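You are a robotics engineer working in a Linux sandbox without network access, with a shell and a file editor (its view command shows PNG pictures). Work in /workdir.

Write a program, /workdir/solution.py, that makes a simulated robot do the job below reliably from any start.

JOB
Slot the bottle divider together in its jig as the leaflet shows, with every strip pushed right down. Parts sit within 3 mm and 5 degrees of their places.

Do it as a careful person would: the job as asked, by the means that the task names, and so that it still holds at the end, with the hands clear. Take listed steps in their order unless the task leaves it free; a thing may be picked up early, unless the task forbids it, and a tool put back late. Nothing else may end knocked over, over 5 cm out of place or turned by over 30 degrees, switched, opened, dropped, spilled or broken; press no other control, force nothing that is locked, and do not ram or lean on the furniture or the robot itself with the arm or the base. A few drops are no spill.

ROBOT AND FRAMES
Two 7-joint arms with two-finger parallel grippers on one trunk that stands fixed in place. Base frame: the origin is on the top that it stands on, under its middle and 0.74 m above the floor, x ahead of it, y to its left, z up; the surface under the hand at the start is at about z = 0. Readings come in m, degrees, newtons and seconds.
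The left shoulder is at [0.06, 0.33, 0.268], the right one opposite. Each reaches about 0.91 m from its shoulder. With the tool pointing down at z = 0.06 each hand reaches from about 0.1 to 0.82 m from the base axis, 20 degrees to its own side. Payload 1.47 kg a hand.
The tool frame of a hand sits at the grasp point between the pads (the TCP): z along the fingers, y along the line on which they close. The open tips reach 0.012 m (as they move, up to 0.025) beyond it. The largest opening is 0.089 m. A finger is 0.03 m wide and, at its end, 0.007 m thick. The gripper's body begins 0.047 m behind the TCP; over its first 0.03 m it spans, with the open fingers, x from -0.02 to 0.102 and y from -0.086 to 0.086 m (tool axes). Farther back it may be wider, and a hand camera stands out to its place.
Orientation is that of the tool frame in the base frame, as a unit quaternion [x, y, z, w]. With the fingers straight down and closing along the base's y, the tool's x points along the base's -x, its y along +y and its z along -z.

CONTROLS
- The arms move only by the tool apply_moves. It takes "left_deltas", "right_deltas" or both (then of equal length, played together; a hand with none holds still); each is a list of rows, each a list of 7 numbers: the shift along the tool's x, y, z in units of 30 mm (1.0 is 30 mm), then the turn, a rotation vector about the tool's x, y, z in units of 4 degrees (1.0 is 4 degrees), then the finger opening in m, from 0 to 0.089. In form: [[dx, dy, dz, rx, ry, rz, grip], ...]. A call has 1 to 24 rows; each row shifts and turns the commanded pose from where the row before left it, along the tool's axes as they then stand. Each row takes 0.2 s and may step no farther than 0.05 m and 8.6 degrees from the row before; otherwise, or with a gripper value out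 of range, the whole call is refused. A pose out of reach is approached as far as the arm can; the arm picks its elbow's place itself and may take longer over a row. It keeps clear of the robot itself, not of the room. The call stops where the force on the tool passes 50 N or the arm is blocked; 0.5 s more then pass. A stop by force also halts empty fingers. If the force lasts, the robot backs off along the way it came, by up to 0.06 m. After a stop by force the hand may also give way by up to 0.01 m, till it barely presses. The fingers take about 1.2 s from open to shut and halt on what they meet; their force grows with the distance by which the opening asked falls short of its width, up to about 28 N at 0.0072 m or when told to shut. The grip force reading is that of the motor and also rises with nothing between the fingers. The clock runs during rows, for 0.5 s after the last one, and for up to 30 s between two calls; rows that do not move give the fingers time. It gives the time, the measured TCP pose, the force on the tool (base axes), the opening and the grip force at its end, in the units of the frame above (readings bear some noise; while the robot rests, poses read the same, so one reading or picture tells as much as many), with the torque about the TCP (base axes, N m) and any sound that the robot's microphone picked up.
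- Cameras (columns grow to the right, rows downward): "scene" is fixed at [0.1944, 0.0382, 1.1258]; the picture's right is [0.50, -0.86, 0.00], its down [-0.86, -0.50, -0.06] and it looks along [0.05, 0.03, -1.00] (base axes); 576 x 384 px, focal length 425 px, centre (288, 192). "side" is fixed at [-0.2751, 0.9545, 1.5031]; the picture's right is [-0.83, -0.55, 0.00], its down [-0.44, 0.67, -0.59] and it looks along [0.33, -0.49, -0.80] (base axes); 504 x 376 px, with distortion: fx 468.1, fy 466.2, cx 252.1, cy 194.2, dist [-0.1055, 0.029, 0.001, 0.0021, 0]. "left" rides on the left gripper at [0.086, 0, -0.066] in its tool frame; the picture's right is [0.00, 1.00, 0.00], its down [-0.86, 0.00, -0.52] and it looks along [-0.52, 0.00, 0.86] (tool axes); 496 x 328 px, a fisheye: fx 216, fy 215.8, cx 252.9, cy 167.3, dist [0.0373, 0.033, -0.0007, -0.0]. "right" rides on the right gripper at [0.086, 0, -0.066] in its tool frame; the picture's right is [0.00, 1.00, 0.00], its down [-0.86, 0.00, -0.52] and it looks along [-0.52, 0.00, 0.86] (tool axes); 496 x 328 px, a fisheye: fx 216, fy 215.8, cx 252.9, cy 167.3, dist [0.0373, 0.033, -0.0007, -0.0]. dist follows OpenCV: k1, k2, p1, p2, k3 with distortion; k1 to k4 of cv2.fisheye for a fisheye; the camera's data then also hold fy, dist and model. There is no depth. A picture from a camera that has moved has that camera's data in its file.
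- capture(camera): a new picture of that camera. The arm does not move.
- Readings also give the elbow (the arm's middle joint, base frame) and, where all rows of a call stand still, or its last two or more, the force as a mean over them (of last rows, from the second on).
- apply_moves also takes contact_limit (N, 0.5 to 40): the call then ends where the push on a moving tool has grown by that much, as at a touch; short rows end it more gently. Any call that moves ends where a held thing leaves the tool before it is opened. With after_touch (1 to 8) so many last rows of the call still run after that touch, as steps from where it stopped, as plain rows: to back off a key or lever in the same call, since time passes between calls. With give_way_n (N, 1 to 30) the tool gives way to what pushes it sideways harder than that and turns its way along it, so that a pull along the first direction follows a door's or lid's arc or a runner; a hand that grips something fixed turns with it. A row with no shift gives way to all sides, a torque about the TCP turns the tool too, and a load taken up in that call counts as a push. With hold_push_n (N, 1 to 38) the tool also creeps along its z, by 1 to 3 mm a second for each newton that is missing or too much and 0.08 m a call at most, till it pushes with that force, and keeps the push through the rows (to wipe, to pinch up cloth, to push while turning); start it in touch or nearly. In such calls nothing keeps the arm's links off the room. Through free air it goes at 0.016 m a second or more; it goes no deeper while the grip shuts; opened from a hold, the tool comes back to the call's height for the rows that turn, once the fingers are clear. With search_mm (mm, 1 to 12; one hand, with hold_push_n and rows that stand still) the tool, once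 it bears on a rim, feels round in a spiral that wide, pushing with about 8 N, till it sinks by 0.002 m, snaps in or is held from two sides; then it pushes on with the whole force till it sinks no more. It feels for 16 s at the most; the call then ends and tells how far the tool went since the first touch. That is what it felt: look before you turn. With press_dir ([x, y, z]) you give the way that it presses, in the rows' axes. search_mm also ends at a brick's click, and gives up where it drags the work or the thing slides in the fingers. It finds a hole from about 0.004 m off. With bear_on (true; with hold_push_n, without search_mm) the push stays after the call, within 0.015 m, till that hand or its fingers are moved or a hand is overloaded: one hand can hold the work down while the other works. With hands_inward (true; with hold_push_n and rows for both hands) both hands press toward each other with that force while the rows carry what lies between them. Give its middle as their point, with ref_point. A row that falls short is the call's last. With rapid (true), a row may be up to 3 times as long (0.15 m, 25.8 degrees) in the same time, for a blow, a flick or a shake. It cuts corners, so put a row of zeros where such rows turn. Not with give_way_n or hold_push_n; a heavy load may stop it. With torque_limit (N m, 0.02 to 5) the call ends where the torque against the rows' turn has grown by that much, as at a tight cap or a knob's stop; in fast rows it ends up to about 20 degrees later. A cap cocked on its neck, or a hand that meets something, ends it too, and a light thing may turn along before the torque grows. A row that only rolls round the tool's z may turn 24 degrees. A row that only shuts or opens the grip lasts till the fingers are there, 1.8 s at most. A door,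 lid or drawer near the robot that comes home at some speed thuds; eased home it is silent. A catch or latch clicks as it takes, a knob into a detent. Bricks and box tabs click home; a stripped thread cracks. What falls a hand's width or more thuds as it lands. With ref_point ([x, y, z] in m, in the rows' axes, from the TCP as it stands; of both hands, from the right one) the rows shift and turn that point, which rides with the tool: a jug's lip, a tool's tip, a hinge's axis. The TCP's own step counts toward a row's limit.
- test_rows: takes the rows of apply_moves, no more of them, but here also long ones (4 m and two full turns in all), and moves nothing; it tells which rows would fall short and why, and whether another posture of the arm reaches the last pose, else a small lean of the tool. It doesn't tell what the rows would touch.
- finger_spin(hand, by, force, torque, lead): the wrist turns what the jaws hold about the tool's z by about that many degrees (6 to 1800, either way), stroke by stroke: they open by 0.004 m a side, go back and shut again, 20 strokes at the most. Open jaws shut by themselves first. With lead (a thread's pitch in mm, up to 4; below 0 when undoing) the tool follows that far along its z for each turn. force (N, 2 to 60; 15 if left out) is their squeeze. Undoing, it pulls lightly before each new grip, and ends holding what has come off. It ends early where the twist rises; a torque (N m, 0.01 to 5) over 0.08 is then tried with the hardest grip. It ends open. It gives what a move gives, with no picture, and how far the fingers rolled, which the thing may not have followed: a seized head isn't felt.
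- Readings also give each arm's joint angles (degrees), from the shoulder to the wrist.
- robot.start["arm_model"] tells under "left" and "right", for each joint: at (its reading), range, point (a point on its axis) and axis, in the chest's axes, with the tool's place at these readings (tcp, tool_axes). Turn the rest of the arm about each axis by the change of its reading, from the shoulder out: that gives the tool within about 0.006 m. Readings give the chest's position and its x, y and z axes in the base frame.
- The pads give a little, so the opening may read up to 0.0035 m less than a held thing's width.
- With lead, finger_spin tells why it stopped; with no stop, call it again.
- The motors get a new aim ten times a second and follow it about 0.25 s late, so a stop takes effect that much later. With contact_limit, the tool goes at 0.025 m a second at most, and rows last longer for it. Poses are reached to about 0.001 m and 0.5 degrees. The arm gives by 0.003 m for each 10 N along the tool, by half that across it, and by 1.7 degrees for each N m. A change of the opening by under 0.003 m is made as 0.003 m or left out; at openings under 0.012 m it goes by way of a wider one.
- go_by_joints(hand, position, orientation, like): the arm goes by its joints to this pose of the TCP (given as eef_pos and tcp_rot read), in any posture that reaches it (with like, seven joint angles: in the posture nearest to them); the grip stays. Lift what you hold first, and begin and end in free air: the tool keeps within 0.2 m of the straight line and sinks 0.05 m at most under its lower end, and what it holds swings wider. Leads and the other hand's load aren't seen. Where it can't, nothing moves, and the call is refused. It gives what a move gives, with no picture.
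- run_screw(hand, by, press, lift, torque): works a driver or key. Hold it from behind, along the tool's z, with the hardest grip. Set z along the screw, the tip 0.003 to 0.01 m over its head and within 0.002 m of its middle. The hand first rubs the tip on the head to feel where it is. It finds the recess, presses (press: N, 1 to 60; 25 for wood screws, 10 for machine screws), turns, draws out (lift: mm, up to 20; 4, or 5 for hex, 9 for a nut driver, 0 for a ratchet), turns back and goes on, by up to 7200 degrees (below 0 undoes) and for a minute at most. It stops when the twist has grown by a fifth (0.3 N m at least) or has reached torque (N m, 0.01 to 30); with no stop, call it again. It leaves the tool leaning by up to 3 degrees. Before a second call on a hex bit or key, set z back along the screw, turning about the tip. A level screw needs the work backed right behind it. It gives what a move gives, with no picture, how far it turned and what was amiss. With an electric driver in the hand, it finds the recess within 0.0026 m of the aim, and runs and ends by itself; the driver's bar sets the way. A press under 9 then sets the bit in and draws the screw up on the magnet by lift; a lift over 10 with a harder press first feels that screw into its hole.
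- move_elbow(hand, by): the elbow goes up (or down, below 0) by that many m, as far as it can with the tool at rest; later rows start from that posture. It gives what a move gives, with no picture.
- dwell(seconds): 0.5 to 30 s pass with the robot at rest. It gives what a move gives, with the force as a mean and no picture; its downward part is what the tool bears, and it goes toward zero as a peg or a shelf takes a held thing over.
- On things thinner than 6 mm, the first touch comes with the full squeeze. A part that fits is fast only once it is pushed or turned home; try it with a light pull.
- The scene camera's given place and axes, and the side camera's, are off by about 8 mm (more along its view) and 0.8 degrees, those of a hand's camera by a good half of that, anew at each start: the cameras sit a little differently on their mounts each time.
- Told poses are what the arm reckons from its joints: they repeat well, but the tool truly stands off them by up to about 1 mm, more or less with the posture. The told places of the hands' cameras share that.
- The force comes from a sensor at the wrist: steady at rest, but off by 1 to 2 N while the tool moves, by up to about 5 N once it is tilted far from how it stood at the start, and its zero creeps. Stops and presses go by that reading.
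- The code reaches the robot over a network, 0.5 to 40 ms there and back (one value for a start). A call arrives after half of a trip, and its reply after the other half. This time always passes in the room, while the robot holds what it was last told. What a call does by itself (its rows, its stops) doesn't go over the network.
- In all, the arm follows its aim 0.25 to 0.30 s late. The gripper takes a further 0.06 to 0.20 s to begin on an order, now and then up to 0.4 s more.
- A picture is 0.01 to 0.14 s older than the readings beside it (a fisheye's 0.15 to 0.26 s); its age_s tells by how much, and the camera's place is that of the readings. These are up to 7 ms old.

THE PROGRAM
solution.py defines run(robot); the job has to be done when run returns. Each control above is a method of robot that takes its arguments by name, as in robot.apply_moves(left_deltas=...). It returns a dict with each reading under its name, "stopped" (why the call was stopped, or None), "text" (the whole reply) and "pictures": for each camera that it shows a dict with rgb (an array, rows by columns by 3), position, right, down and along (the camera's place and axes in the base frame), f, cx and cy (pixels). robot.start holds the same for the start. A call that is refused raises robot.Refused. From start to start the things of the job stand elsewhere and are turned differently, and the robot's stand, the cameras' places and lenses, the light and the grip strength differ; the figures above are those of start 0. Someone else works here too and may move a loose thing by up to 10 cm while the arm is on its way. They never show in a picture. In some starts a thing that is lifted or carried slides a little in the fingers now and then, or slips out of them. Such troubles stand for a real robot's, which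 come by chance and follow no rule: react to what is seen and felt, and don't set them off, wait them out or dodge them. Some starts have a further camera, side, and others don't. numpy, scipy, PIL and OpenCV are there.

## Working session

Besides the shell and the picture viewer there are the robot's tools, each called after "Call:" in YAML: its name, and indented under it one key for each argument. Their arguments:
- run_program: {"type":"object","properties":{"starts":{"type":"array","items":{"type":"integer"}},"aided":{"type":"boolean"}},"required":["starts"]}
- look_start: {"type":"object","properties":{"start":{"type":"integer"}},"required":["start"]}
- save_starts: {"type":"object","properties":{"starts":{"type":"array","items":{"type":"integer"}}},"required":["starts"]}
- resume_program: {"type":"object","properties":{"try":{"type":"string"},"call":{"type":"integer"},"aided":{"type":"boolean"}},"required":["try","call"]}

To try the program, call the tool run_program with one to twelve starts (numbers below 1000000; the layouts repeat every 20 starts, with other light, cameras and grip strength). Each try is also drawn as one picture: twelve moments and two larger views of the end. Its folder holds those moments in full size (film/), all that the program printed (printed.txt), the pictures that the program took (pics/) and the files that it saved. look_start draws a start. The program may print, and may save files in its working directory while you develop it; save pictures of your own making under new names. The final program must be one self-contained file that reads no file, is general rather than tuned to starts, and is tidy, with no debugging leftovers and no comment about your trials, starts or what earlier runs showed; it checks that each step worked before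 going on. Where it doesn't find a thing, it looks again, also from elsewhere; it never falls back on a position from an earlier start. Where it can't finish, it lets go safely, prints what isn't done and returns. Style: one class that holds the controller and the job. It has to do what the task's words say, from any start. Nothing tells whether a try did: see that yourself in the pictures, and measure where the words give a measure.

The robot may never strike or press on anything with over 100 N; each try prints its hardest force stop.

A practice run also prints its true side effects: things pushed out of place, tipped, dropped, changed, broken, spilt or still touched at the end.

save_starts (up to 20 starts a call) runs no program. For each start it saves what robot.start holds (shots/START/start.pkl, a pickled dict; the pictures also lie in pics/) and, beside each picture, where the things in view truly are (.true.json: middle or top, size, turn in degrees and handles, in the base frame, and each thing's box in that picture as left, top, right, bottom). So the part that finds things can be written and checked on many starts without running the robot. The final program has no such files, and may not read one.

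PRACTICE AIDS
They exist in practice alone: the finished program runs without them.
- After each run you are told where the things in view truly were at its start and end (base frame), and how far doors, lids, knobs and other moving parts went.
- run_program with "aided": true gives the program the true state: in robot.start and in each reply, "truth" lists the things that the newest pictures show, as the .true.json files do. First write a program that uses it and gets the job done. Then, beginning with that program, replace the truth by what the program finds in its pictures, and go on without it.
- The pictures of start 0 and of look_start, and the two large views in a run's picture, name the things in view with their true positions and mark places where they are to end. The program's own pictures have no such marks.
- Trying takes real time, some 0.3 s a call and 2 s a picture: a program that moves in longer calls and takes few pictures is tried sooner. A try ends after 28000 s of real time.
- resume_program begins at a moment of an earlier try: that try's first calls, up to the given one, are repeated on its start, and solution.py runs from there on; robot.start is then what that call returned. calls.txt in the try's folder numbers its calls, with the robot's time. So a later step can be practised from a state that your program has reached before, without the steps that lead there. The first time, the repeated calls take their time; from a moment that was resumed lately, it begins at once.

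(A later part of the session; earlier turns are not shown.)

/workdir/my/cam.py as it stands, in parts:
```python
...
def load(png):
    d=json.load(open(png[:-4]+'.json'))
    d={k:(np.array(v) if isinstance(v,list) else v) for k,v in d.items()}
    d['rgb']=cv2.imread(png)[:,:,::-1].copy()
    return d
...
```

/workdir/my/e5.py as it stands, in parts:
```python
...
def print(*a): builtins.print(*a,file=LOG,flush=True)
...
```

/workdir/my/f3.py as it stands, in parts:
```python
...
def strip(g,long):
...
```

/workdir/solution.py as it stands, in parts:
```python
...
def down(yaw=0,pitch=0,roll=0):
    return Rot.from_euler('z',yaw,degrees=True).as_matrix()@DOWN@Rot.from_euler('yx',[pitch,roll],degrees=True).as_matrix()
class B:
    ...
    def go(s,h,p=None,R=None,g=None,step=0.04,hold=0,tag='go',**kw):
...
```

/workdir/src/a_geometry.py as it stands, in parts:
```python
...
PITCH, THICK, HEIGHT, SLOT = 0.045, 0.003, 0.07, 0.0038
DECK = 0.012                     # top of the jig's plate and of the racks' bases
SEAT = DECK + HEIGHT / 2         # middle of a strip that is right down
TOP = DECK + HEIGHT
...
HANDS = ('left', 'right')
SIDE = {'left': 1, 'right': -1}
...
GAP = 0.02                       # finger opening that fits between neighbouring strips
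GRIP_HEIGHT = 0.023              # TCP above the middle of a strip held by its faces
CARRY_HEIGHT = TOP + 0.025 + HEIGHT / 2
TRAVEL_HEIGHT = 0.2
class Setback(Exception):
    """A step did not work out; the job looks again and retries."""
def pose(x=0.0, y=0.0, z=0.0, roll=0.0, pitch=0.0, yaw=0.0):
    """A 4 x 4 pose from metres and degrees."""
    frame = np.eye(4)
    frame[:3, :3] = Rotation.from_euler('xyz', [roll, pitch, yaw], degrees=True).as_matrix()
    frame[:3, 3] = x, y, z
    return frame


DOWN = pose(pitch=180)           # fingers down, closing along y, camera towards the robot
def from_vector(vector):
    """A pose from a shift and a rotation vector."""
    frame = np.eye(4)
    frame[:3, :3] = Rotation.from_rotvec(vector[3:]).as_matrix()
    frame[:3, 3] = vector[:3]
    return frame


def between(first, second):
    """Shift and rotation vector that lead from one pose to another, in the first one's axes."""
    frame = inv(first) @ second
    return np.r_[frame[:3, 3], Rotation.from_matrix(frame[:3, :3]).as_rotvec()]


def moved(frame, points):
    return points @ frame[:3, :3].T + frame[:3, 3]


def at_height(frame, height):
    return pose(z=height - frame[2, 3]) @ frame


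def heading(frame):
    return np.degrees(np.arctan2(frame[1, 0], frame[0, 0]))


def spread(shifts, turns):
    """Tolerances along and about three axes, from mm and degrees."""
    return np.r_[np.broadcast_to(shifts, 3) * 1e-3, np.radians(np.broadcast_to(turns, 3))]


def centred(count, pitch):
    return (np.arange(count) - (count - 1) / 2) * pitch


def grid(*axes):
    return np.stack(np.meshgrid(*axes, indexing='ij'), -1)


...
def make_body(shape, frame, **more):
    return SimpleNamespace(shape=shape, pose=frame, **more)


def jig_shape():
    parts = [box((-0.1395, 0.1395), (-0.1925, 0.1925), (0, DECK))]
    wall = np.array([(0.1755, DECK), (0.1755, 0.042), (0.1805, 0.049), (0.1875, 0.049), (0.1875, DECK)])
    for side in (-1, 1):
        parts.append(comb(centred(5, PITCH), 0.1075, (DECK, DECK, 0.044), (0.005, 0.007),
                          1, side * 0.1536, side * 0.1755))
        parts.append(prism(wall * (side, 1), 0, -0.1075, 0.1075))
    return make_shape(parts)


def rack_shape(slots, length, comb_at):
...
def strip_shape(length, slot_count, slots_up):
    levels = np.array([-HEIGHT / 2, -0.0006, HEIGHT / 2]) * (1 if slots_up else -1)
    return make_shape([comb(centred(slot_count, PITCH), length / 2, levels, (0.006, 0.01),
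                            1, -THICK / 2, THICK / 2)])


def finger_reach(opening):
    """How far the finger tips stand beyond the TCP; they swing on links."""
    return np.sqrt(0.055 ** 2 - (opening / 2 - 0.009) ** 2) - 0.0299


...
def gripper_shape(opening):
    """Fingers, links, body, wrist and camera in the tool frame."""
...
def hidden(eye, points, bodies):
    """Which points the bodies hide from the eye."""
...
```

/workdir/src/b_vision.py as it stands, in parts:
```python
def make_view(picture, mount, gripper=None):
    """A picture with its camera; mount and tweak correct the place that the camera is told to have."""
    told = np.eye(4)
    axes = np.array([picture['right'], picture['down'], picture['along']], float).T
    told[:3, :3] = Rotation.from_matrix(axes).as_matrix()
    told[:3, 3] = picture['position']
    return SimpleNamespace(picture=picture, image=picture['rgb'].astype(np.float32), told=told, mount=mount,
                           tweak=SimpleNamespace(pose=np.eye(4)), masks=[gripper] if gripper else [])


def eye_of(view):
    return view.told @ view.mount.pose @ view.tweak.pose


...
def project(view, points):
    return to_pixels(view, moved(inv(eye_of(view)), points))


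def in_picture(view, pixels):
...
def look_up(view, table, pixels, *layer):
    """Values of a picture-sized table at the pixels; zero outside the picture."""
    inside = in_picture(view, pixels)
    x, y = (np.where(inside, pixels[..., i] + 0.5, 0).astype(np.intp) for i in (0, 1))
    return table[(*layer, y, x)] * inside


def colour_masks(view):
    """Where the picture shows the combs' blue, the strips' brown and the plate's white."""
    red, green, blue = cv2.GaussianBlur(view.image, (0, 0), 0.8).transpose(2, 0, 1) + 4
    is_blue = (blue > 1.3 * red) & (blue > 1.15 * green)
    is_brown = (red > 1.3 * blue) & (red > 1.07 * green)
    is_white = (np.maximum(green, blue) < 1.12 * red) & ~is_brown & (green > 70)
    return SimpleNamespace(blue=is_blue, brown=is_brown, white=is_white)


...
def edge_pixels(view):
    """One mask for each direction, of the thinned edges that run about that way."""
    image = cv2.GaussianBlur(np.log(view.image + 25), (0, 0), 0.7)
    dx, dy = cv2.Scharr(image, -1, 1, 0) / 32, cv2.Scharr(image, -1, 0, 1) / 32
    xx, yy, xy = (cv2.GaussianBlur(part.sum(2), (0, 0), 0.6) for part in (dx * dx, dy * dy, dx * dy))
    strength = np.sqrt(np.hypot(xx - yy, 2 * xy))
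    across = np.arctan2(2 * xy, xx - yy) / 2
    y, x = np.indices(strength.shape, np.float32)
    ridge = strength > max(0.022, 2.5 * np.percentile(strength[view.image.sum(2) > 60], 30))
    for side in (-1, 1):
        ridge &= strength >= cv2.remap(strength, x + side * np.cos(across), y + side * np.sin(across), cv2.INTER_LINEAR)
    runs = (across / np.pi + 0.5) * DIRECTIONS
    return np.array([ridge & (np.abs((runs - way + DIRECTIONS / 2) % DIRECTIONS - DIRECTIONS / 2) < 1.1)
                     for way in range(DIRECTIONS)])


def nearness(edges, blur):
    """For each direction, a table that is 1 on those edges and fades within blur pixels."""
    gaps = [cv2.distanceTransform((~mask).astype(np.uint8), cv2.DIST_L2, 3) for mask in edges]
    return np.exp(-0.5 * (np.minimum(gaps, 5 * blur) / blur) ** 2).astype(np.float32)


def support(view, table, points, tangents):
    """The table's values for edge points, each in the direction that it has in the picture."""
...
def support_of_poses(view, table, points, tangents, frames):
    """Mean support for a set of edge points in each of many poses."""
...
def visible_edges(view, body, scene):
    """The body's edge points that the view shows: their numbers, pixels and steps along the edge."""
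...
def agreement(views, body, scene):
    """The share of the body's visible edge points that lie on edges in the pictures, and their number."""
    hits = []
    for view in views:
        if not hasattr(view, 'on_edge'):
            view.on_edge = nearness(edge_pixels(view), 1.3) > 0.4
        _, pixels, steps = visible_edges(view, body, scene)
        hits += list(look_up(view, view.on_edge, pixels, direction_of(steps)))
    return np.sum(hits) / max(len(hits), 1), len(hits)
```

```bash
cd /workdir && cat > src/c_find.py <<'EOF'


def edges_of(view):
    if not hasattr(view, 'edges'):
        view.edges = edge_pixels(view)
    return view.edges


def find_jig(views):
    """The jig's rough pose, from its two blue combs and the white plate between them; None if it isn't seen."""
    parts = [('blue', grid(centred(6, 0.036), [side * 0.172], [0.04])) for side in (-1, 1)]
    parts.append(('white', grid(centred(3, 0.12), centred(4, 0.08), [DECK])))
    spots = grid(np.arange(0.15, 0.65, 0.005), np.arange(-0.45, 0.45, 0.005), [0.0])[:, :, 0]
    shares = {}
    for colour, points in parts:
        pixels = [project(view, spots + (0, 0, points[..., 2].mean())) for view in views]
        hits = sum(look_up(view, getattr(colour_masks(view), colour), at) for view, at in zip(views, pixels))
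        seen = sum(in_picture(view, at) for view, at in zip(views, pixels))
        shares[colour] = cv2.GaussianBlur(hits / np.maximum(seen, 1), (0, 0), 1.5)
    best_score, best = 0.3, None
    for yaw in np.arange(-45, 46, 1.5):
        score = 1
        for colour, points in parts:
            offsets = moved(pose(yaw=yaw), points.reshape(-1, 3))[:, :2] / 0.005
            score = score * np.mean([shift(shares[colour], -offset, order=1) for offset in offsets], 0) ** (1 / 3)
        if score.max() > best_score:
            best_score, best = score.max(), pose(*spots.reshape(-1, 3)[score.argmax()], yaw=yaw)
    return best


def find_rack(views, kind, area):
    """A score and the pose of a full rack within 0.2 m of the area's origin, from its strips' top edges."""
    cell = 0.002
    lines = np.abs(centred(121 + 40, cell)[:, None] - kind.slots).min(1) < cell
    beside = np.abs(centred(121 + 40, cell)[:, None] - kind.slots[[0, -1]] - kind.spacing * np.array([-1, 1])).min(1) < cell
    tables = [nearness(edges_of(view), 1.5) for view in views]
    along = np.where(np.abs(centred(201, cell)) < kind.length / 2, 1.0, -1.0)
    best = -np.inf, None
    for yaw in np.arange(-20, 20.1, 1.0):
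        frame = area @ pose(yaw=yaw)
        spots = moved(frame, grid(centred(301, cell), centred(301, cell), [TOP])[:, :, 0])
        evidence = np.mean([support(view, table, spots, frame[:3, 0]) for view, table in zip(views, tables)], 0)
        score = cv2.sepFilter2D(evidence, -1, lines - 0.5 * beside, along, borderType=cv2.BORDER_CONSTANT)
    return best
EOF
python3 - <<'EOF'
import pickle
st=pickle.load(open('/workdir/shots/0/start.pkl','rb'))
print(st.keys()); print({k:v for k,v in st['pictures']['left'].items() if k!='rgb'})
EOF
cat my/e2.py | head -30; ls runs/006_start8; cat runs/006_start8/printed.txt | head -30
```

```text
dict_keys(['stopped', 'text', 'time', 'left_eef_pos', 'left_tcp_rot', 'left_contact_force', 'left_torque', 'left_opening', 'left_grip_force', 'left_joint angles', 'left_elbow', 'right_eef_pos', 'right_tcp_rot', 'right_contact_force', 'right_torque', 'right_opening', 'right_grip_force', 'right_joint angles', 'right_elbow', 'chest position', 'chest axes', 'pictures', 'arm_model'])
{'position': array([0.2775, 0.2849, 0.4138]), 'right': array([-0.001,  1.   ,  0.001]), 'down': array([8.563e-01, 3.000e-04, 5.165e-01]), 'along': array([ 0.5165,  0.0014, -0.8563]), 'f': 216.0, 'cx': 252.9, 'cy': 167.3, 'fy': 215.8, 'dist': array([ 0.0373,  0.033 , -0.0007, -0.    ]), 'model': 'fisheye', 'age_s': 0.225}
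def run(robot):
    b=B(robot)
    b.go('left',[0.3,0.42,0.3],down(0),0.0)
    for i in range(3): b.dwell('left')
    b.go('right',[0.30,0.07,0.27],down(0),0.0)
    for i in range(3): b.dwell('right')
    b.cap('right')
    b.go('right',[0.3003,0.0703,0.27]); b.dwell('right')
    for p,y in (([0.30,0.07,0.15],0),([0.30,-0.06,0.12],0),([0.28,0.0,0.12],-90),([0.28,-0.07,0.12],-90),([0.28,0.0,0.25],-90),([0.28,0.07,0.25],0),([0.28,0.12,0.25],90),([0.28,0.12,0.12],90),([0.28,0.07,0.1],0)):
        b.go('right',p,down(y),hold=3); print(b.last['right_joint angles']); b.cap('right')
    b.go('right',[0.28,0.07,0.05])
    r=b.go('right',[0.28,0.07,0.02],step=0.002,contact_limit=2); print(r['text']); b.dwell('right')
    b.go('right',b.cmd['right'][0]-[0,0,0.001],hold=2)
    b.go('right',b.cmd['right'][0]-[0,0,0.001],hold=2)
    b.go('right',[0.28,0.07,0.15],hold=2)
    b.go('right',[0.285,-0.167,0.15],hold=2)
    b.go('right',[0.285,-0.167,0.115],hold=2)
    r=b.go('right',[0.285,-0.167,0.09],step=0.002,contact_limit=2); b.dwell('right')
    b.go('right',b.cmd['right'][0]-[0,0,0.001],hold=2)
    b.go('right',b.cmd['right'][0]-[0,0,0.001],hold=2)
    b.go('right',[0.285,-0.25,0.25],hold=2); b.cap('right')
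    b.go('right',[0.285,-0.35,0.25],hold=2); b.cap('right')
    for p,y in (([0.32,0.385,0.27],0),([0.30,0.07,0.27],0),([0.30,0.07,0.15],0),([0.28,0.14,0.12],90),([0.28,0.2,0.12],90),([0.28,0.14,0.25],90),([0.28,0.07,0.25],0),([0.28,0.02,0.25],-90),([0.28,0.02,0.12],-90)):
        b.go('left',p,down(y),hold=3); print(b.last['left_joint angles']); b.cap('left')
    b.save()
calls.txt
film
film.png
log.txt
pics
printed.txt
solution.py
```

```bash
cd /workdir && cat > src/c_find.py <<'EOF'


def search_bench(area, cell, yaws, rate):
    """The best score and pose on the bench; rate scores a grid of spots that is turned with the pose."""
    best = -np.inf, area
    for yaw in yaws:
        frame = area @ pose(yaw=yaw)
        spots = moved(frame, grid(centred(281, cell), centred(281, cell), [0])[:, :, 0])
        scores = rate(spots, frame[:3, 0])
        if scores.max() > best[0]:
            best = scores.max(), pose(*spots.reshape(-1, 3)[scores.argmax()], yaw=heading(frame))
    return best


def bands(cell, middles, width):
    """Weights that average over bands of the given width."""
    count = 2 * int((np.max(np.abs(middles)) + width) / cell) + 1
    inside = (np.abs(centred(count, cell)[:, None] - middles) <= width / 2).any(1)
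    return inside / inside.sum()


def weigh(values, along, across):
    return cv2.sepFilter2D(values.astype(np.float32), -1, across, along, borderType=cv2.BORDER_CONSTANT)


def find_jig(views):
    """A score and the rough pose of the jig, from its two blue combs and the white plate between them."""
    cell, masks = 0.004, [colour_masks(view) for view in views]

    def share(colour, spots):
        pixels = [project(view, spots) for view in views]
        hits = sum(look_up(view, mask[colour], at) for view, mask, at in zip(views, masks, pixels))
        return hits / np.maximum(sum(in_picture(view, at) for view, at in zip(views, pixels)), 1)

    def rate(spots, _):
        blue, along = share('blue', spots + (0, 0, 0.035)), bands(cell, [0], 0.215)
        combs = [weigh(blue, along, bands(cell, [side * 0.171], 0.04)) for side in (-1, 1)]
        plate = weigh(share('white', spots + (0, 0, DECK)), bands(cell, [0], 0.27), bands(cell, [0], 0.28))
        return np.cbrt(combs[0] * combs[1] * plate)

    return search_bench(pose(0.35), cell, np.arange(-40, 41, 2), rate)


def find_rack(views, kind, area):
    """A score and the rough pose of a full rack near the area's origin, from the top edges of its strips."""
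    cell, tables = 0.002, [nearness(edges_of(view), 1.5) for view in views]
    outside = kind.slots[-1] + kind.slots[1] - kind.slots[0]

    def rate(spots, along):
        lines = np.mean([support(view, table, spots + (0, 0, TOP), along) for view, table in zip(views, tables)], 0)
        body, rows = bands(cell, [0], kind.length), bands(cell, kind.slots, 0.004)
        beyond = weigh(lines, bands(cell, [-kind.length / 2 - 0.02, kind.length / 2 + 0.02], 0.04), rows)
        beside = weigh(lines, body, bands(cell, [-outside, outside], 0.004))
        return weigh(lines, body, rows) - 0.3 * (beyond + beside)

    return search_bench(area, cell, np.arange(-20, 21), rate)


def slide_into_place(views, strip, scene, reach):
    """Moves an upright strip's model along itself, to where its slots and ends show best."""
    shifts = np.arange(-reach, reach + 1e-6, 0.001)
    frames = strip.pose @ np.array([pose(shift) for shift in shifts])
    crosswise = np.abs(strip.shape.tangents[:, 0]) < 0.9
    scores = 0
    for view in views:
        points = moved(strip.pose, strip.shape.points)
        shown = crosswise & ~hidden(eye_of(view)[:3, 3], points, [body for body in scene if body is not strip])
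        if shown.any():
            scores += support_of_poses(view, nearness(edges_of(view), 1.2), strip.shape.points[shown],
                                       strip.shape.tangents[shown], frames)
    strip.pose = frames[np.argmax(scores)]
    return scores
EOF
python3 - <<'EOF'
import re
p='/workdir/src/b_vision.py'
s=open(p).read()
s=s.replace("    return SimpleNamespace(blue=is_blue, brown=is_brown, white=is_white)","    return {'blue': is_blue, 'brown': is_brown, 'white': is_white}")
s=s.replace('''def nearness(edges, blur):''','''def edges_of(view):
    if view.edges is None:
        view.edges = edge_pixels(view)
    return view.edges


def nearness(edges, blur):''')
s=s.replace("tweak=SimpleNamespace(pose=np.eye(4)), masks=[gripper] if gripper else [])","tweak=SimpleNamespace(pose=np.eye(4)), masks=[gripper] if gripper else [], edges=None)")
s=s.replace("nearness(edge_pixels(view), 1.3)","nearness(edges_of(view), 1.3)")
s=s.replace("max(0.022, 2.5","max(0.03, 2.5")
open(p,'w').write(s)
EOF
cat > my/lib.py <<'EOF'
import sys,time,pickle,json,glob,os
exec(open('/workdir/src/a_geometry.py').read()+open('/workdir/src/b_vision.py').read()+open('/workdir/src/c_find.py').read())
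np.set_printoptions(suppress=True,linewidth=200,precision=2)
def toolpose(last,h):
    T=np.eye(4);T[:3,:3]=Rotation.from_quat(last[h+'_tcp_rot']).as_matrix();T[:3,3]=last[h+'_eef_pos'];return T
def truejig(s):
    t=json.load(open(f'/workdir/shots/{s%20}/pics/000_scene.true.json'))
    t=t if isinstance(t,list) else t['things']
    return t
def draw(v,scene,scale=2,bodies=None):
    im=cv2.resize(v.image[:,:,::-1].astype(np.uint8),None,fx=scale,fy=scale,interpolation=cv2.INTER_CUBIC)
    for b in bodies or scene:
        _,px,_=visible_edges(v,b,scene)
        for p in px: cv2.circle(im,tuple(np.round(((p+.5)*scale-.5)*16).astype(int)),10,(0,255,255),-1,cv2.LINE_AA,4)
    return im
EOF
cat > my/t2.py <<'EOF'
exec(open('my/lib.py').read())
for s in range(20):
    st=pickle.load(open(f'shots/{s}/start.pkl','rb'))
    T={}
    for f in glob.glob(f'shots/{s}/pics/*.true.json'):
        t=json.load(open(f)); t=t if isinstance(t,list) else t['things']
        for u in t:
            if u['name'].startswith('short'):T[round(u['centre'][1],3)]=u['centre'][0]
    J=(np.median(list(T.values()))-0.005,max(T)+0.237)
    out=[]
    for cams in (['scene','side','left','right'],['scene','left','right'],['left','right']):
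        views=[make_view(st['pictures'][c],SimpleNamespace(pose=np.eye(4))) for c in cams]
        t=time.time();sc,p=find_jig(views)
        out.append(f"{sc:.2f} {np.round((p[:2,3]-J)*1e3)} {heading(p):.0f} ({time.time()-t:.1f}s)")
    print(s,np.round(J,3),*out,sep='  ')
EOF
export OMP_NUM_THREADS=1; python3 my/t2.py
```

```text
0  [0.28 0.07]  0.78 [-4. -7.] -2 (1.8s)  0.89 [ -6. -14.] 0 (1.5s)  0.92 [ 0. -4.] -2 (1.1s)
1  [ 0.33 -0.03]  0.86 [-4.  2.] 0 (1.8s)  0.92 [-4.  6.] 0 (1.4s)  0.97 [-0.  2.] 0 (1.1s)
2  [ 0.33 -0.08]  0.86 [4. 4.] 0 (1.6s)  0.85 [-0.  4.] 0 (1.4s)  0.96 [4. 0.] 0 (1.1s)
3  [ 0.28 -0.03]  0.87 [1. 8.] -2 (1.8s)  0.85 [ 5. 12.] -2 (1.5s)  0.86 [5. 0.] -2 (1.2s)
4  [ 0.33 -0.03]  0.92 [8. 6.] 0 (1.8s)  0.93 [-0. 10.] 0 (1.4s)  0.92 [9. 2.] 2 (1.1s)
5  [ 0.33 -0.03]  0.86 [-0. -2.] 0 (1.6s)  0.95 [-0. -2.] 0 (1.3s)  0.95 [-4.  2.] 0 (1.1s)
6  [0.28 0.02]  0.95 [2. 0.] 0 (1.7s)  0.95 [6. 0.] 0 (2.0s)  0.90 [11. -2.] -2 (1.2s)
7  [ 0.28 -0.08]  0.78 [-6.  4.] 0 (1.8s)  0.87 [-6.  4.] 0 (1.5s)  0.86 [-2.  0.] 0 (1.1s)
8  [ 0.33 -0.03]  0.88 [-0. -2.] 0 (1.8s)  0.92 [-0. -6.] 0 (1.5s)  0.94 [-4.  2.] 0 (1.2s)
9  [ 0.33 -0.03]  0.94 [-0.  2.] 0 (1.8s)  0.94 [-0. -2.] 0 (1.5s)  0.94 [-0.  2.] 0 (1.2s)
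10  [ 0.33 -0.03]  0.74 [ 4. -6.] 0 (1.8s)  0.80 [  4. -10.] 0 (1.4s)  0.84 [8. 2.] 0 (1.1s)
11  [ 0.33 -0.08]  0.91 [-4.  0.] 0 (1.7s)  0.96 [-8.  0.] 0 (1.5s)  0.92 [4. 0.] 0 (1.1s)
12  [ 0.28 -0.03]  0.89 [-6.  6.] 0 (2.0s)  0.90 [-18.   6.] 0 (1.6s)  0.94 [6. 2.] 0 (1.2s)
13  [ 0.33 -0.03]  0.74 [-4. -2.] 0 (2.0s)  0.77 [-4. -2.] 0 (1.4s)  0.95 [-4. -2.] 0 (1.2s)
14  [ 0.33 -0.03]  0.87 [-0. -2.] 0 (1.7s)  0.93 [-0. -6.] 0 (1.5s)  0.92 [-0. -6.] 0 (1.2s)
15  [ 0.28 -0.03]  0.71 [ 2. -2.] 0 (1.7s)  0.83 [2. 2.] 0 (1.4s)  0.93 [ 6. -6.] 0 (1.1s)
16  [ 0.33 -0.03]  0.91 [-0. -2.] 0 (1.7s)  0.95 [-4. -2.] 0 (1.3s)  0.92 [5. 1.] 2 (1.1s)
17  [0.33 0.02]  0.86 [-4. -4.] 0 (1.7s)  0.90 [-0. -9.] 2 (1.4s)  0.94 [-4.  0.] 0 (1.1s)
18  [0.28 0.02]  0.96 [2. 0.] 0 (1.7s)  0.96 [6. 0.] 0 (1.4s)  0.90 [11.  6.] -2 (1.2s)
19  [ 0.33 -0.08]  0.74 [-4.  0.] 0 (1.7s)  0.91 [-0. -4.] 0 (1.4s)  0.94 [-4. -4.] 0 (1.1s)
```

```bash
cd /workdir && python3 - <<'EOF'
p='/workdir/src/a_geometry.py'
s=open(p).read()
s=s.replace('''def finger_reach(opening):''','''def make_kind(name, length, slot_count, slots_up, places, spacing, comb_at, grip_at):
    """One sort of strip, with its rack and its places in the jig."""
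    slots = centred(len(places), spacing)
    return SimpleNamespace(name=name, length=length, shape=strip_shape(length, slot_count, slots_up), places=places,
                           slots=slots, rack_shape=rack_shape(slots, length, comb_at), grip_at=grip_at)


LONG = make_kind('long', 0.35, 7, True, [pose(x, 0, SEAT, yaw=90) for x in centred(5, PITCH)], 0.037, 0.1125, 0)
SHORT = make_kind('short', 0.26, 5, False, [pose(0, y, SEAT) for y in centred(7, PITCH)], 0.036, 0.0675, PITCH / 2)


def finger_reach(opening):''')
open(p,'w').write(s)
EOF
cat > src/d_job.py <<'EOF'


class Divider:
    """Controls both arms and puts the divider together."""

    def __init__(self, robot):
        self.robot = robot
        self.readings = robot.start
        self.aims = {hand: self.tool(hand) for hand in HANDS}
        self.grips = {hand: min(self.opening(hand), 0.089) for hand in HANDS}
        self.mounts = {hand: SimpleNamespace(pose=np.eye(4)) for hand in HANDS}
        self.jig = make_body(jig_shape(), pose(0.3))
        self.racks = {}
        self.strips = []

    # Moving

    def tool(self, hand):
        frame = pose(*self.readings[hand + '_eef_pos'])
        frame[:3, :3] = Rotation.from_quat(self.readings[hand + '_tcp_rot']).as_matrix()
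        return frame

    def opening(self, hand):
        return self.readings[hand + '_opening']

    def rows(self, hand, target, step):
        """Rows that lead in a straight line from the commanded pose to the target."""
        way = between(self.aims[hand], target)
        count = int(max(norm(way[:3]) / step, np.degrees(norm(way[3:])) / 8)) + 1
        shifts = Rotation.from_rotvec(np.outer(np.arange(count) / count, -way[3:])).apply(way[:3] / count)
        return [[*shift / 0.03, *np.degrees(way[3:]) / count / 4, self.grips[hand]] for shift in shifts]

    def move(self, hand, target, step=0.04, touch=None):
        """Moves the tool in a straight line. With touch (N) it ends at a contact, and tells whether it did."""
        rows = self.rows(hand, target, step) + [[0] * 6 + [self.grips[hand]]] * (0 if touch else 2)
        limits = {'contact_limit': touch} if touch else {}
        for first in range(0, len(rows), 24):
            batch = np.array(rows[first:first + 24]).tolist()
            self.readings = self.robot.apply_moves(**{hand + '_deltas': batch}, **limits)
            if self.readings['stopped']:
                self.aims[hand] = self.tool(hand)
                if touch:
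                    return True
                raise Setback(f'the {hand} arm stopped: {self.readings["stopped"]}')
        error = between(target, self.tool(hand))
        if norm(error[:3]) > 0.015 or norm(error[3:]) > 0.1:
            self.aims[hand] = self.tool(hand)
            raise Setback(f'the {hand} arm fell short of its target')
        self.aims[hand] = target @ from_vector(0.4 * error)
        return False

    def approach(self, hand, target):
        """Comes down on the target in stages, each of which takes out the error that the last one left."""
        for height in (0.012, 0.006, 0):
            self.move(hand, pose(z=height) @ target)
            self.aims[hand] = self.tool(hand)

    def set_grip(self, hand, opening):
        self.grips[hand] = opening
        self.readings = self.robot.apply_moves(**{hand + '_deltas': [[0] * 6 + [opening]] * 3})

    def travel(self, hand, target):
        """Goes to the target over the top of the work."""
        height = min(TRAVEL_HEIGHT, target[2, 3])
        if self.aims[hand][2, 3] < height - 0.03:
            self.move(hand, at_height(self.aims[hand], height))
        self.move(hand, target)

    def over_jig(self, x, y, z, yaw=0.0):
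        return self.jig.pose @ pose(x, y, z, yaw=yaw) @ DOWN

    def park(self, hand):
        self.travel(hand, self.over_jig(0, 0.36 * SIDE[hand], 0.26))

    @staticmethod
    def facing(hand, frame, offset):
        """Of a strip's two ways round, the one for which the tool, at this offset from it, suits the wrist."""
        return max((frame, frame @ pose(yaw=180)),
                   key=lambda way: np.cos(np.radians(heading(way @ offset @ DOWN) - 55 * SIDE[hand])))

    # Looking

    def scene(self):
        return [self.jig, *self.racks.values(), *(strip for strip in self.strips if strip.state != 'lost')]

    def gripper(self, hand, tool=None, opening=None):
        opening = self.opening(hand) if opening is None else opening
        return make_body(gripper_shape(round(opening, 3)), self.tool(hand) if tool is None else tool)

    def view_of(self, camera, picture):
        if camera in HANDS:
            return make_view(picture, self.mounts[camera], self.gripper(camera))
        return make_view(picture, SimpleNamespace(pose=np.eye(4)))

    def capture(self, camera):
        return self.view_of(camera, self.robot.capture(camera=camera)['pictures'][camera])

    def look(self, hand, tool):
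        self.travel(hand, tool)
        return self.capture(hand)

    def survey(self):
        """Finds jig, racks and strips; while they aren't all found it looks again from elsewhere."""
        views = [self.view_of(*shown) for shown in self.robot.start['pictures'].items()]
        for hand in HANDS:
            self.set_grip(hand, GAP)
        for attempt, x in enumerate((0.3, 0.36, 0.24, 0.3)):
            try:
                score, frame = find_jig(views)
                if score < 0.45:
                    raise Setback('the jig is not in sight')
                self.jig.pose = frame
                return self.find_racks(self.calibrate(0.015 * attempt))
            except Setback as setback:
                print(f'Looking again: {setback}.')
                views = [self.look(hand, pose(x, 0.25 * SIDE[hand], 0.36) @ DOWN) for hand in HANDS]
                views.append(self.capture('scene'))
        raise Setback('jig and racks were not found')

    def calibrate(self, offset):
        """Views the jig from several sides, to fit both its pose and the mounts of the hand cameras."""
        views = []
        self.park('right')
        for hand in HANDS:
            self.mounts[hand].pose = np.eye(4)
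            for x, y, z, yaw in ((0.04, 0.08, 0.27, 0), (0, 0, 0.25, 90), (0, 0.07, 0.15, 90), (0.02, -0.06, 0.16, 0),
                                 (0.04, 0.24, 0.2, 0), (0.02, 0.38, 0.27, 0)):
                views.append(self.look(hand, self.over_jig(x - offset, y * SIDE[hand], z + offset, yaw * SIDE[hand])))
        free = [(self.jig, spread((20, 20, 0.01), (0.001, 0.001, 5)))]
        free += [(mount, spread(6, 0.6)) for mount in self.mounts.values()]
        fit(views, [self.jig], [self.jig], free, (14, 10, 8, 6, 4, 3, 3))
        fit(views, [self.jig], [self.jig], free + [(view.tweak, spread(0.4, 0.06)) for view in views], (2, 1.5))
        if agreement(views, self.jig, [self.jig])[0] < 0.55:
            raise Setback('the jig does not match the pictures')
        return views

    def find_racks(self, views):
        self.racks, self.strips = {}, []
        sides = {hand: [view for view in views if view.mount is self.mounts[hand]][-2:] for hand in HANDS}
        for kind in (LONG, SHORT):
            finds = {hand: find_rack(sides[hand], kind, self.jig.pose @ pose(y=0.35 * SIDE[hand])) for hand in HANDS}
            hand = max(HANDS, key=lambda side: finds[side][0])
            slots = [pose(0, y, SEAT) for y in kind.slots * SIDE[hand]]
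            rack = make_body(kind.rack_shape, finds[hand][1], hand=hand, slots=slots)
            strips = [make_body(kind.shape, rack.pose @ slot, kind=kind, state='racked') for slot in slots]
            full = make_body(joined([rack, *strips], rack.pose), rack.pose)
            slide_into_place(sides[hand], full, [self.jig, full], 0.02)
            fit(sides[hand], [full], [self.jig, full], [(full, spread((5, 3, 0.01), (0.001, 0.001, 1)))], (3, 2, 1.5))
            if agreement(sides[hand], full, [self.jig, full])[0] < 0.4:
                raise Setback(f'the rack of {kind.name} strips is not in sight')
            rack.pose = full.pose
            for strip, slot in zip(strips, slots):
                strip.pose = rack.pose @ slot
            self.racks[kind.name] = rack
            self.strips += strips

    def sight(self, hand, strip, lookouts):
        """Fits the model of a strip that should stand upright in a slot; tells whether it is there."""
        expected = strip.pose
        for lookout in lookouts:
            strip.pose = expected
            views = [self.look(hand, lookout)]
            slide_into_place(views, strip, self.scene(), 0.11)
            free = [(strip, spread((3, 0.5, 0.3), (0.5, 0.1, 0.2))), (views[0].tweak, spread(0.4, 0.06))]
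            fit(views, [strip], self.scene(), free, (2, 1.5))
            share, count = agreement(views, strip, self.scene())
            if share > 0.5 and count > 60:
                return True
        strip.pose = expected
        return False

    # Handling strips

    def holds(self, hand):
        return self.opening(hand) > 0.0012

    def carry(self, hand, target, step=0.04):
        self.move(hand, target, step)
        if not self.holds(hand):
            raise Setback('the strip slipped out of the fingers')

    def take_from_rack(self, hand, strip):
        """Grips a racked strip by its faces and lifts it; returns its pose in the hand."""
        frame = strip.pose = self.facing(hand, strip.pose, DOWN)
        lookouts = [frame @ pose(x, y * SIDE[hand], z - SEAT) @ DOWN
                    for x, y, z in ((0, -0.08, 0.2), (-0.02, -0.12, 0.22), (0.03, -0.05, 0.18))]
        if not self.sight(hand, strip, lookouts):
            raise Setback(f'a {strip.kind.name} strip is not in its rack')
        tool = strip.pose @ pose(strip.kind.grip_at, 0, GRIP_HEIGHT) @ DOWN
        self.move(hand, at_height(tool, TOP + 0.045))
        if self.move(hand, tool, 0.005, touch=8):
            raise Setback('the fingers met something on their way down')
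        self.set_grip(hand, 0.0)
        if not self.holds(hand):
            raise Setback('the fingers closed on nothing')
        strip.state = 'held'
        along, _, up, _, pitch, _ = between(self.tool(hand) @ DOWN, strip.pose)
        self.carry(hand, pose(z=CARRY_HEIGHT - SEAT) @ tool)
        return DOWN @ pose(along, 0, up, pitch=np.degrees(pitch))

    def insert(self, hand, strip, hold, place):
        """Lowers the held strip into its place until it bears, and lets go."""
        tool = self.facing(hand, place, inv(hold)) @ inv(hold)
        self.carry(hand, pose(z=CARRY_HEIGHT - SEAT) @ tool)
        self.approach(hand, pose(z=0.05 if strip.kind is LONG else 0.082) @ tool)
        self.move(hand, pose(z=-0.004) @ tool, 0.004, touch=6)
        if not self.holds(hand):
            raise Setback('the strip slipped out of the fingers')
        if self.tool(hand)[2, 3] - tool[2, 3] > 0.022:
            raise Setback('the strip did not go in')
        self.set_grip(hand, GAP)
        strip.pose, strip.state = place, 'placed'
        self.move(hand, at_height(tool, TOP + 0.06))

    def press_home(self, hand, strip):
        """Pushes the strip down with shut fingers and tells by their height whether it is right down."""
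        frame = self.facing(hand, strip.pose, DOWN)
        tips = HEIGHT / 2 + finger_reach(0)
        tool = frame @ pose(PITCH / 2 - strip.kind.grip_at, 0, tips, yaw=20 * SIDE[hand]) @ DOWN
        self.grips[hand] = 0.0
        self.travel(hand, pose(z=0.03) @ tool)
        self.set_grip(hand, 0.0)
        for force in (6, 18):
            touched = self.move(hand, pose(z=-0.01) @ tool, 0.004, touch=force)
            height = self.tool(hand)[2, 3] - tool[2, 3]
            if height < 0.0015:
                break
        self.move(hand, pose(z=0.04) @ tool)
        self.grips[hand] = GAP
        return touched and abs(height) < 0.002

    def confirm(self, hand, strip, place):
        """Checks by touch and by sight that the strip sits in its place."""
        pressed = self.press_home(hand, strip)
        x, y, _ = moved(inv(self.jig.pose), place[:3, 3])
        spots = ((x - 0.02, 0), (x - 0.05, 0.04)) if strip.kind is LONG else ((0, y + 0.08 * SIDE[hand]),
                                                                              (-0.02, y + 0.05 * SIDE[hand]))
        seen = self.sight(hand, strip, [self.over_jig(*spot, 0.2) for spot in spots])
        if not (pressed and seen and norm(strip.pose[:3, 3] - place[:3, 3]) < 0.003):
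            raise Setback(f'a {strip.kind.name} strip is not right down in its place')
        strip.pose, strip.state = place, 'seated'

    def work(self):
        self.survey()
        for kind in (LONG, SHORT):
            hand = self.racks[kind.name].hand
            places = kind.places[::-1 if kind is LONG else -SIDE[hand]]
            for strip, place in zip([strip for strip in self.strips if strip.kind is kind], places):
                place = self.jig.pose @ place
                self.insert(hand, strip, self.take_from_rack(hand, strip), place)
                self.confirm(hand, strip, place)
            self.park(hand)


def run(robot):
    Divider(robot).work()
EOF
python3 - <<'EOF'
p='/workdir/src/a_geometry.py'
s=open(p).read()
s=s.replace('''def jig_shape():''','''def joined(bodies, frame):
    """One shape, in the given frame, of several bodies."""
    ways = [(body.shape, inv(frame) @ body.pose) for body in bodies]
    points = np.vstack([moved(way, shape.points) for shape, way in ways])
    return SimpleNamespace(points=points, low=points.min(0), high=points.max(0),
                           tangents=np.vstack([shape.tangents @ way[:3, :3].T for shape, way in ways]),
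                           planes=np.vstack([shape.planes @ inv(way) for shape, way in ways]))


def jig_shape():''')
open(p,'w').write(s)
EOF
cat > my/dev.py <<'EOF'


# ---------------------------------------------------------------- development wrapper
import builtins, pickle, time, traceback
np.set_printoptions(suppress=True, linewidth=200, precision=2)
LOG = open('log.txt', 'w')
def log(*a): builtins.print(*a, file=LOG, flush=True)
def print(*a):
    log('PRINT', *a); builtins.print(*a)
def mm(v): return np.round(np.r_[np.array(v[:3]) * 1e3, np.degrees(v[3:])], 2)
def P(frame): return mm(np.r_[frame[:3, 3], Rotation.from_matrix(frame[:3, :3]).as_euler('xyz')])
_agreement = agreement
def agreement(views, body, scene):
    r = _agreement(views, body, scene)
    log('      agreement %.2f %d' % r, P(body.pose))
    return r

class Dev(Divider):
    shots = []
    def truth(self, near=None, name=''):
        T = [t for t in self.readings.get('truth', []) if t['name'].startswith(name) and 'strip' in t['name']]
        if near is not None and T:
            t = min(T, key=lambda t: norm(np.array(t['centre']) - near))
            return np.array(t['centre']) * 1e3, t['yaw'], t['tilt']
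        return T
    def move(self, hand, target, step=0.04, touch=None):
        try:
            return super().move(hand, target, step, touch)
        finally:
            r = self.readings
            e = np.r_[self.tool(hand)[:3, 3] - target[:3, 3], between(target, self.tool(hand))[3:]]
            log('    move', hand[0], P(target @ DOWN), 'err', mm(e), 'F', r[hand + '_contact_force'], 'T', r[hand + '_torque'],
                'op', r[hand + '_opening'], 't', r['time'], touch or '', (r['stopped'] or '')[:60],
                *[l for l in r['text'].split('\n') if 'heard' in l])
    def capture(self, camera):
        v = super().capture(camera)
        self.shots.append(dict(camera=camera, picture=v.picture, readings={k: x for k, x in self.readings.items() if k != 'pictures'},
                               mounts={h: m.pose for h, m in self.mounts.items()}, jig=self.jig.pose,
                               racks={k: r.pose for k, r in self.racks.items()},
                               strips=[(s.kind.name, s.state, s.pose) for s in self.strips]))
        log('    shot', len(self.shots) - 1, camera)
        return v
    def calibrate(self, offset):
        t = time.time()
        try: return super().calibrate(offset)
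        finally: log('CAL jig', P(self.jig.pose), [mm(between(np.eye(4), m.pose)) for m in self.mounts.values()], time.time() - t)
    def find_racks(self, views):
        t = time.time()
        try: return super().find_racks(views)
        finally: log('RACKS', {k: (P(inv(self.jig.pose) @ r.pose), r.hand) for k, r in self.racks.items()}, time.time() - t)
    def sight(self, hand, strip, lookouts):
        r = super().sight(hand, strip, lookouts)
        log('  SIGHT', strip.kind.name, strip.state, r, P(strip.pose), 'truth', self.truth(strip.pose[:3, 3]))
        return r
    def take_from_rack(self, hand, strip):
        log('TAKE', strip.kind.name, [s is strip for s in self.strips].index(True))
        return super().take_from_rack(hand, strip)
    def press_home(self, hand, strip):
        r = super().press_home(hand, strip)
        log('  PRESS', r)
        return r

def run(robot):
    d = Dev(robot)
    try:
        d.work()
    except Exception:
        log(traceback.format_exc()); builtins.print(traceback.format_exc()[-300:])
    finally:
        pickle.dump(d.shots, open('shots.pkl', 'wb'))
EOF
cat > my/build.sh <<'EOF'
#!/bin/bash
# my/build.sh [extra files appended, e.g. my/dev.py]
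cd /workdir && cat src/[a-z]_*.py "$@" > solution.py && python3 -m py_compile solution.py && wc -l solution.py
EOF
chmod +x my/build.sh; my/build.sh my/dev.py
```

```text
859 solution.py
```

Call:
run_program:
  starts: [1]
  aided: true

```text
start 1: the program ran to its end; ended at 116 s after 74 calls; force stops 0; side effects: divider short is still touched; picture: runs/008_start1/film.png
truly, at the start (base frame, m): long divider strip middle [0.375, 0.359, 0.047], turned 0.0 degrees; long divider strip middle [0.375, 0.322, 0.047], turned 0.0 degrees; long divider strip middle [0.375, 0.285, 0.047], turned 0.0 degrees; long divider strip middle [0.375, 0.248, 0.047], turned 0.0 degrees; long divider strip middle [0.375, 0.211, 0.047], turned 0.0 degrees; short divider strip middle [0.335, -0.267, 0.047], turned 0.0 degrees; short divider strip middle [0.335, -0.303, 0.047], turned 0.0 degrees; short divider strip middle [0.335, -0.339, 0.047], turned 0.0 degrees; short divider strip middle [0.335, -0.375, 0.047], turned 0.0 degrees; short divider strip middle [0.335, -0.411, 0.047], turned 0.0 degrees; short divider strip middle [0.335, -0.447, 0.047], turned 0.0 degrees; short divider strip middle [0.335, -0.483, 0.047], turned 0.0 degrees; leaflet middle [0.599, -0.106, 0.133], turned -88.0 degrees
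truly, at the end (base frame, m): long divider strip middle [0.375, 0.359, 0.047], turned 0.0 degrees; long divider strip middle [0.375, 0.322, 0.047], turned 0.0 degrees; long divider strip middle [0.375, 0.285, 0.047], turned 0.0 degrees; long divider strip middle [0.375, 0.248, 0.047], turned 0.0 degrees; long divider strip middle [0.376, 0.211, 0.047], turned 0.0 degrees; short divider strip middle [0.335, -0.267, 0.047], turned 0.0 degrees; short divider strip middle [0.335, -0.303, 0.047], turned 0.0 degrees; short divider strip middle [0.421, 0.082, 0.079], turned -90.0 degrees; short divider strip middle [0.335, -0.375, 0.047], turned 0.0 degrees; short divider strip middle [0.335, -0.411, 0.047], turned 0.0 degrees; short divider strip middle [0.335, -0.447, 0.047], turned 0.0 degrees; short divider strip middle [0.335, -0.483, 0.047], turned 0.0 degrees; leaflet middle [0.599, -0.106, 0.133], turned -88.0 degrees
Looking again: the rack of long strips is not in sight.
ution.py", line 783, in work
    self.insert(hand, strip, self.take_from_rack(hand, strip), place)
    ~~~~~~~~~~~^^^^^^^^^^^^^^^^^^^^^^^^^^^^^^^^^^^^^^^^^^^^^^^^^^^^^^
  File "solution.py", line 743, in insert
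    raise Setback('the strip did not go in')
<run_path>.Setback: the strip did not go in
```

```bash
cd /workdir && cut -c1-230 runs/008_start1/log.txt | grep -v "^    shot" | awk 'NR<22 || /CAL|RACKS|agree|SIGHT|TAKE/' | head -60; tail -32 runs/008_start1/log.txt | cut -c1-230 | head -18
```

```text
    move r [ 326. -388.  260.    0.   -0.    0.] err [-0.2   0.1   0.4  -0.    0.   -0.11] F [0.0, 0.3, -0.1] T [-0.04, 0.01, 0.0] op 0.02 t 9.2  
    move l [366.  52. 270.   0.  -0.   0.] err [-0.3  0.6 -0.1  0.   0.   0. ] F [-0.3, 0.1, -0.1] T [-0.02, -0.06, -0.01] op 0.02 t 10.6  
    move l [326. -28. 250.   0.  -0.  90.] err [-0.1  -0.2  -0.3   0.    0.    0.16] F [-0.2, 0.0, 0.1] T [0.01, -0.02, -0.01] op 0.02 t 13.9  
    move l [326.  42. 150.   0.  -0.  90.] err [ 0.1  -0.1  -0.9   0.    0.    0.16] F [0.0, -0.1, 0.1] T [0.02, -0.01, 0.0] op 0.02 t 15.6  
    move l [346. -88. 160.   0.  -0.   0.] err [ 0.    0.2   0.4  -0.    0.11 -0.23] F [-0.1, -0.2, -0.1] T [0.03, -0.02, 0.0] op 0.02 t 19.0  
    move l [346.   -87.92 200.     0.     0.05   0.09] err [ 1.    0.12  0.4   0.   -0.05 -0.25] F [0.0, 0.0, 0.0] T [0.0, -0.01, 0.0] op 0.02 t 20.1  
    move l [366. 212. 200.   0.  -0.   0.] err [-0.8   0.3   0.1  -0.11 -0.11  0.  ] F [0.0, -0.1, 0.5] T [0.01, 0.0, 0.0] op 0.02 t 22.6  
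    move l [346. 352. 270.   0.  -0.   0.] err [-0.3   0.1   0.5   0.   -0.11  0.  ] F [-0.2, 0.0, 0.3] T [0.0, -0.04, -0.01] op 0.02 t 24.4  
    move r [ 366. -108.  270.    0.   -0.    0.] err [-0.2   0.2  -1.1   0.11  0.11 -0.11] F [0.1, 0.3, 0.2] T [-0.05, 0.01, 0.0] op 0.02 t 26.9  
    move r [326. -28. 250.   0.  -0. -90.] err [ 1.2   0.3  -0.1  -0.16  0.    0.  ] F [0.1, 0.0, 0.0] T [0.0, 0.0, 0.01] op 0.02 t 30.2  
    move r [326. -98. 150.   0.  -0. -90.] err [ 0.    0.    0.5  -0.16  0.    0.  ] F [-0.2, 0.0, 0.1] T [0.01, -0.04, 0.0] op 0.02 t 32.0  
    move r [346.  32. 160.   0.  -0.   0.] err [ 0.9 -0.1 -0.7  0.   0.   0. ] F [-0.2, 0.0, 0.1] T [0.01, -0.02, 0.01] op 0.02 t 35.3  
    move r [346.36  31.96 200.     0.     0.     0.  ] err [-0.16 -0.56  0.2   0.11  0.11 -0.  ] F [-0.2, -0.1, -0.1] T [0.01, -0.04, 0.01] op 0.02 t 36.6  
    move r [ 366. -268.  200.    0.   -0.    0.] err [ 0.   -0.6  -0.4  -0.11  0.    0.  ] F [0.0, 0.2, -0.2] T [-0.03, 0.0, 0.0] op 0.02 t 39.1  
    move r [ 346. -408.  270.    0.   -0.    0.] err [-0.4  -0.2  -0.3  -0.11  0.    0.  ] F [-0.3, 0.1, 0.3] T [-0.01, -0.04, 0.0] op 0.02 t 40.9  
      agreement 0.81 10162 [329.84 -29.94  -0.    -0.     0.    -0.05]
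CAL jig [329.84 -29.94  -0.    -0.     0.    -0.05] [array([-0.6 ,  1.54,  2.04, -0.23,  0.18,  0.19]), array([-4.01, -3.01, -4.73, -0.26,  0.07,  0.04])] 18.559868812561035
      agreement 0.38 3956 [ 363.91 -412.18    0.      0.     -0.      0.09]
RACKS {} 2.753661632537842
PRINT Looking again: the rack of long strips is not in sight.
    move l [300. 250. 360.   0.  -0.   0.] err [-0.1   0.1   0.3   0.11  0.11 -0.  ] F [0.0, 0.0, 0.1] T [0.0, -0.01, -0.01] op 0.02 t 47.8  
      agreement 0.80 10878 [329.82 -29.83   0.    -0.     0.    -0.04]
CAL jig [329.82 -29.83   0.    -0.     0.    -0.04] [array([-0.38,  1.37,  1.9 , -0.26,  0.17,  0.2 ]), array([-4.05, -3.04, -4.76, -0.26,  0.08,  0.05])] 16.791103839874268
      agreement 0.42 3930 [ 335.24 -411.94    0.      0.      0.      0.09]
      agreement 0.78 4214 [ 334.74 -375.01    0.     -0.      0.     -0.08]
RACKS {'long': (array([   5.7 , -382.11,    0.  ,    0.  ,   -0.  ,    0.13]), 'right'), 'short': (array([   5.17, -345.18,    0.  ,    0.  ,   -0.  ,   -0.03]), 'right')} 6.708390235900879
TAKE long 0
      agreement 0.48 298 [ 380.07 -338.23   47.04   -0.11   -0.01    0.01]
      agreement 0.43 297 [ 417.82 -337.79   47.02    0.42    0.02    0.26]
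      agreement 0.53 180 [ 444.49 -338.07   47.02   -0.05   -0.01    0.01]
  SIGHT long racked True [ 444.49 -338.07   47.02   -0.05   -0.01    0.01] truth (array([ 335., -339.,   47.]), 0.0, 0)
      agreement 0.78 4214 [ 334.74 -375.01    0.     -0.      0.     -0.08]
RACKS {'long': (array([   5.7 , -382.11,    0.  ,    0.  ,   -0.  ,    0.13]), 'right'), 'short': (array([   5.17, -345.18,    0.  ,    0.  ,   -0.  ,   -0.03]), 'right')} 6.708390235900879
TAKE long 0
    move r [ 335.   -257.94  200.      0.      0.      0.09] err [-0.1  -0.06 -0.3  -0.11 -0.11  0.2 ] F [0.1, 0.1, 0.1] T [-0.01, 0.01, 0.0] op 0.02 t 95.4  
    shot 27 right
      agreement 0.48 298 [ 380.07 -338.23   47.04   -0.11   -0.01    0.01]
    move r [ 314.94 -217.97  220.      0.      0.      0.09] err [ 0.36  0.57 -0.1  -0.11  0.11 -0.37] F [-0.2, -0.2, -0.1] T [0.03, -0.04, 0.0] op 0.02 t 96.8  
    shot 28 right
      agreement 0.43 297 [ 417.82 -337.79   47.02    0.42    0.02    0.26]
    move r [ 365.05 -287.89  180.      0.      0.      0.09] err [-0.25 -0.61  0.2   0.   -0.11  0.2 ] F [-0.2, 0.2, -0.1] T [-0.03, -0.03, 0.0] op 0.02 t 98.5  
    shot 29 right
      agreement 0.53 180 [ 444.49 -338.07   47.02   -0.05   -0.01    0.01]
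  SIGHT long racked True [ 444.49 -338.07   47.02   -0.05   -0.01    0.01] truth (array([ 335., -339.,   47.]), 0.0, 0)
    move r [ 444.48 -338.05  127.     -0.05   -0.01    0.01] err [0.02 0.65 0.2  0.06 0.24 0.12] F [-0.1, 0.0, 0.1] T [-0.01, -0.02, 0.0] op 0.02 t 100.2  
    move r [ 444.48 -338.05   70.02   -0.05   -0.01    0.01] err [-0.38 -0.35 -0.72  0.18 -0.11  0.12] F [-0.1, 0.0, 0.2] T [-0.02, -0.01, 0.0] op 0.02 t 103.1 8 
    move r [ 444.48 -338.05  165.02   -0.05   -0.01    0.01] err [-0.28 -0.35  0.08  0.18 -0.22  0.01] F [0.1, -0.2, -0.2] T [0.04, 0.0, 0.0] op 0.003 t 106.5  
    move r [419.82 -29.61 164.18  -0.    -0.11 -90.04] err [ 0.08  0.51  0.52 -0.08  0.35 -0.2 ] F [0.0, -0.2, 0.2] T [0.02, 0.0, 0.0] op 0.003 t 109.8  
    move r [419.82 -29.61 131.18  -0.    -0.11 -90.04] err [-0.82  0.01 -0.18  0.08 -0.3  -0.2 ] F [0.1, -0.2, 0.1] T [0.03, 0.02, 0.0] op 0.003 t 111.0  
```

```bash
cd /workdir && python3 - <<'EOF'
p='/workdir/src/d_job.py'
s=open(p).read()
a=s.index("    def find_racks(self, views):"); b=s.index("    def sight(self")
s=s[:a]+'''    def match_rack(self, kind, hand, views):
        """How well a full rack of this kind matches what the hand saw on its side of the jig, and that rack."""
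        views = [view for view in views if view.mount is self.mounts[hand]][-2:]
        rack = make_body(kind.rack_shape, np.eye(4), hand=hand, slots=[pose(0, y * SIDE[hand], SEAT) for y in kind.slots])
        full = make_body(joined([rack, *(make_body(kind.shape, slot) for slot in rack.slots)]),
                         find_rack(views, kind, self.jig.pose @ pose(y=0.35 * SIDE[hand]))[1])
        slide_into_place(views, full, [self.jig], 0.02)
        fit(views, [full], [self.jig, full], [(full, spread((5, 3, 0.01), (0.001, 0.001, 1)))], (3, 2, 1.5))
        rack.pose = full.pose
        return agreement(views, full, [self.jig, full])[0], rack

    def find_racks(self, views):
        self.racks, self.strips = {}, []
        for kind in (LONG, SHORT):
            share, rack = max((self.match_rack(kind, hand, views) for hand in HANDS), key=lambda match: match[0])
            if share < 0.55:
                raise Setback(f'the rack of {kind.name} strips is not in sight')
            self.racks[kind.name] = rack
            self.strips += [make_body(kind.shape, rack.pose @ slot, kind=kind, state='racked') for slot in rack.slots]

'''+s[b:]
s=s.replace("if share > 0.5 and count > 60","if share > 0.58 and count > 60")
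open(p,'w').write(s)
p='/workdir/src/a_geometry.py'
s=open(p).read()
a=s.index("def joined("); b=s.index("def jig_shape")
s=s[:a]+'''def joined(bodies):
    """One shape made of several bodies."""
    points = np.vstack([moved(body.pose, body.shape.points) for body in bodies])
    return SimpleNamespace(points=points, low=points.min(0), high=points.max(0),
                           tangents=np.vstack([body.shape.tangents @ body.pose[:3, :3].T for body in bodies]),
                           planes=np.vstack([body.shape.planes @ inv(body.pose) for body in bodies]))


'''+s[b:]
open(p,'w').write(s)
EOF
my/build.sh my/dev.py
```

```text
858 solution.py
```

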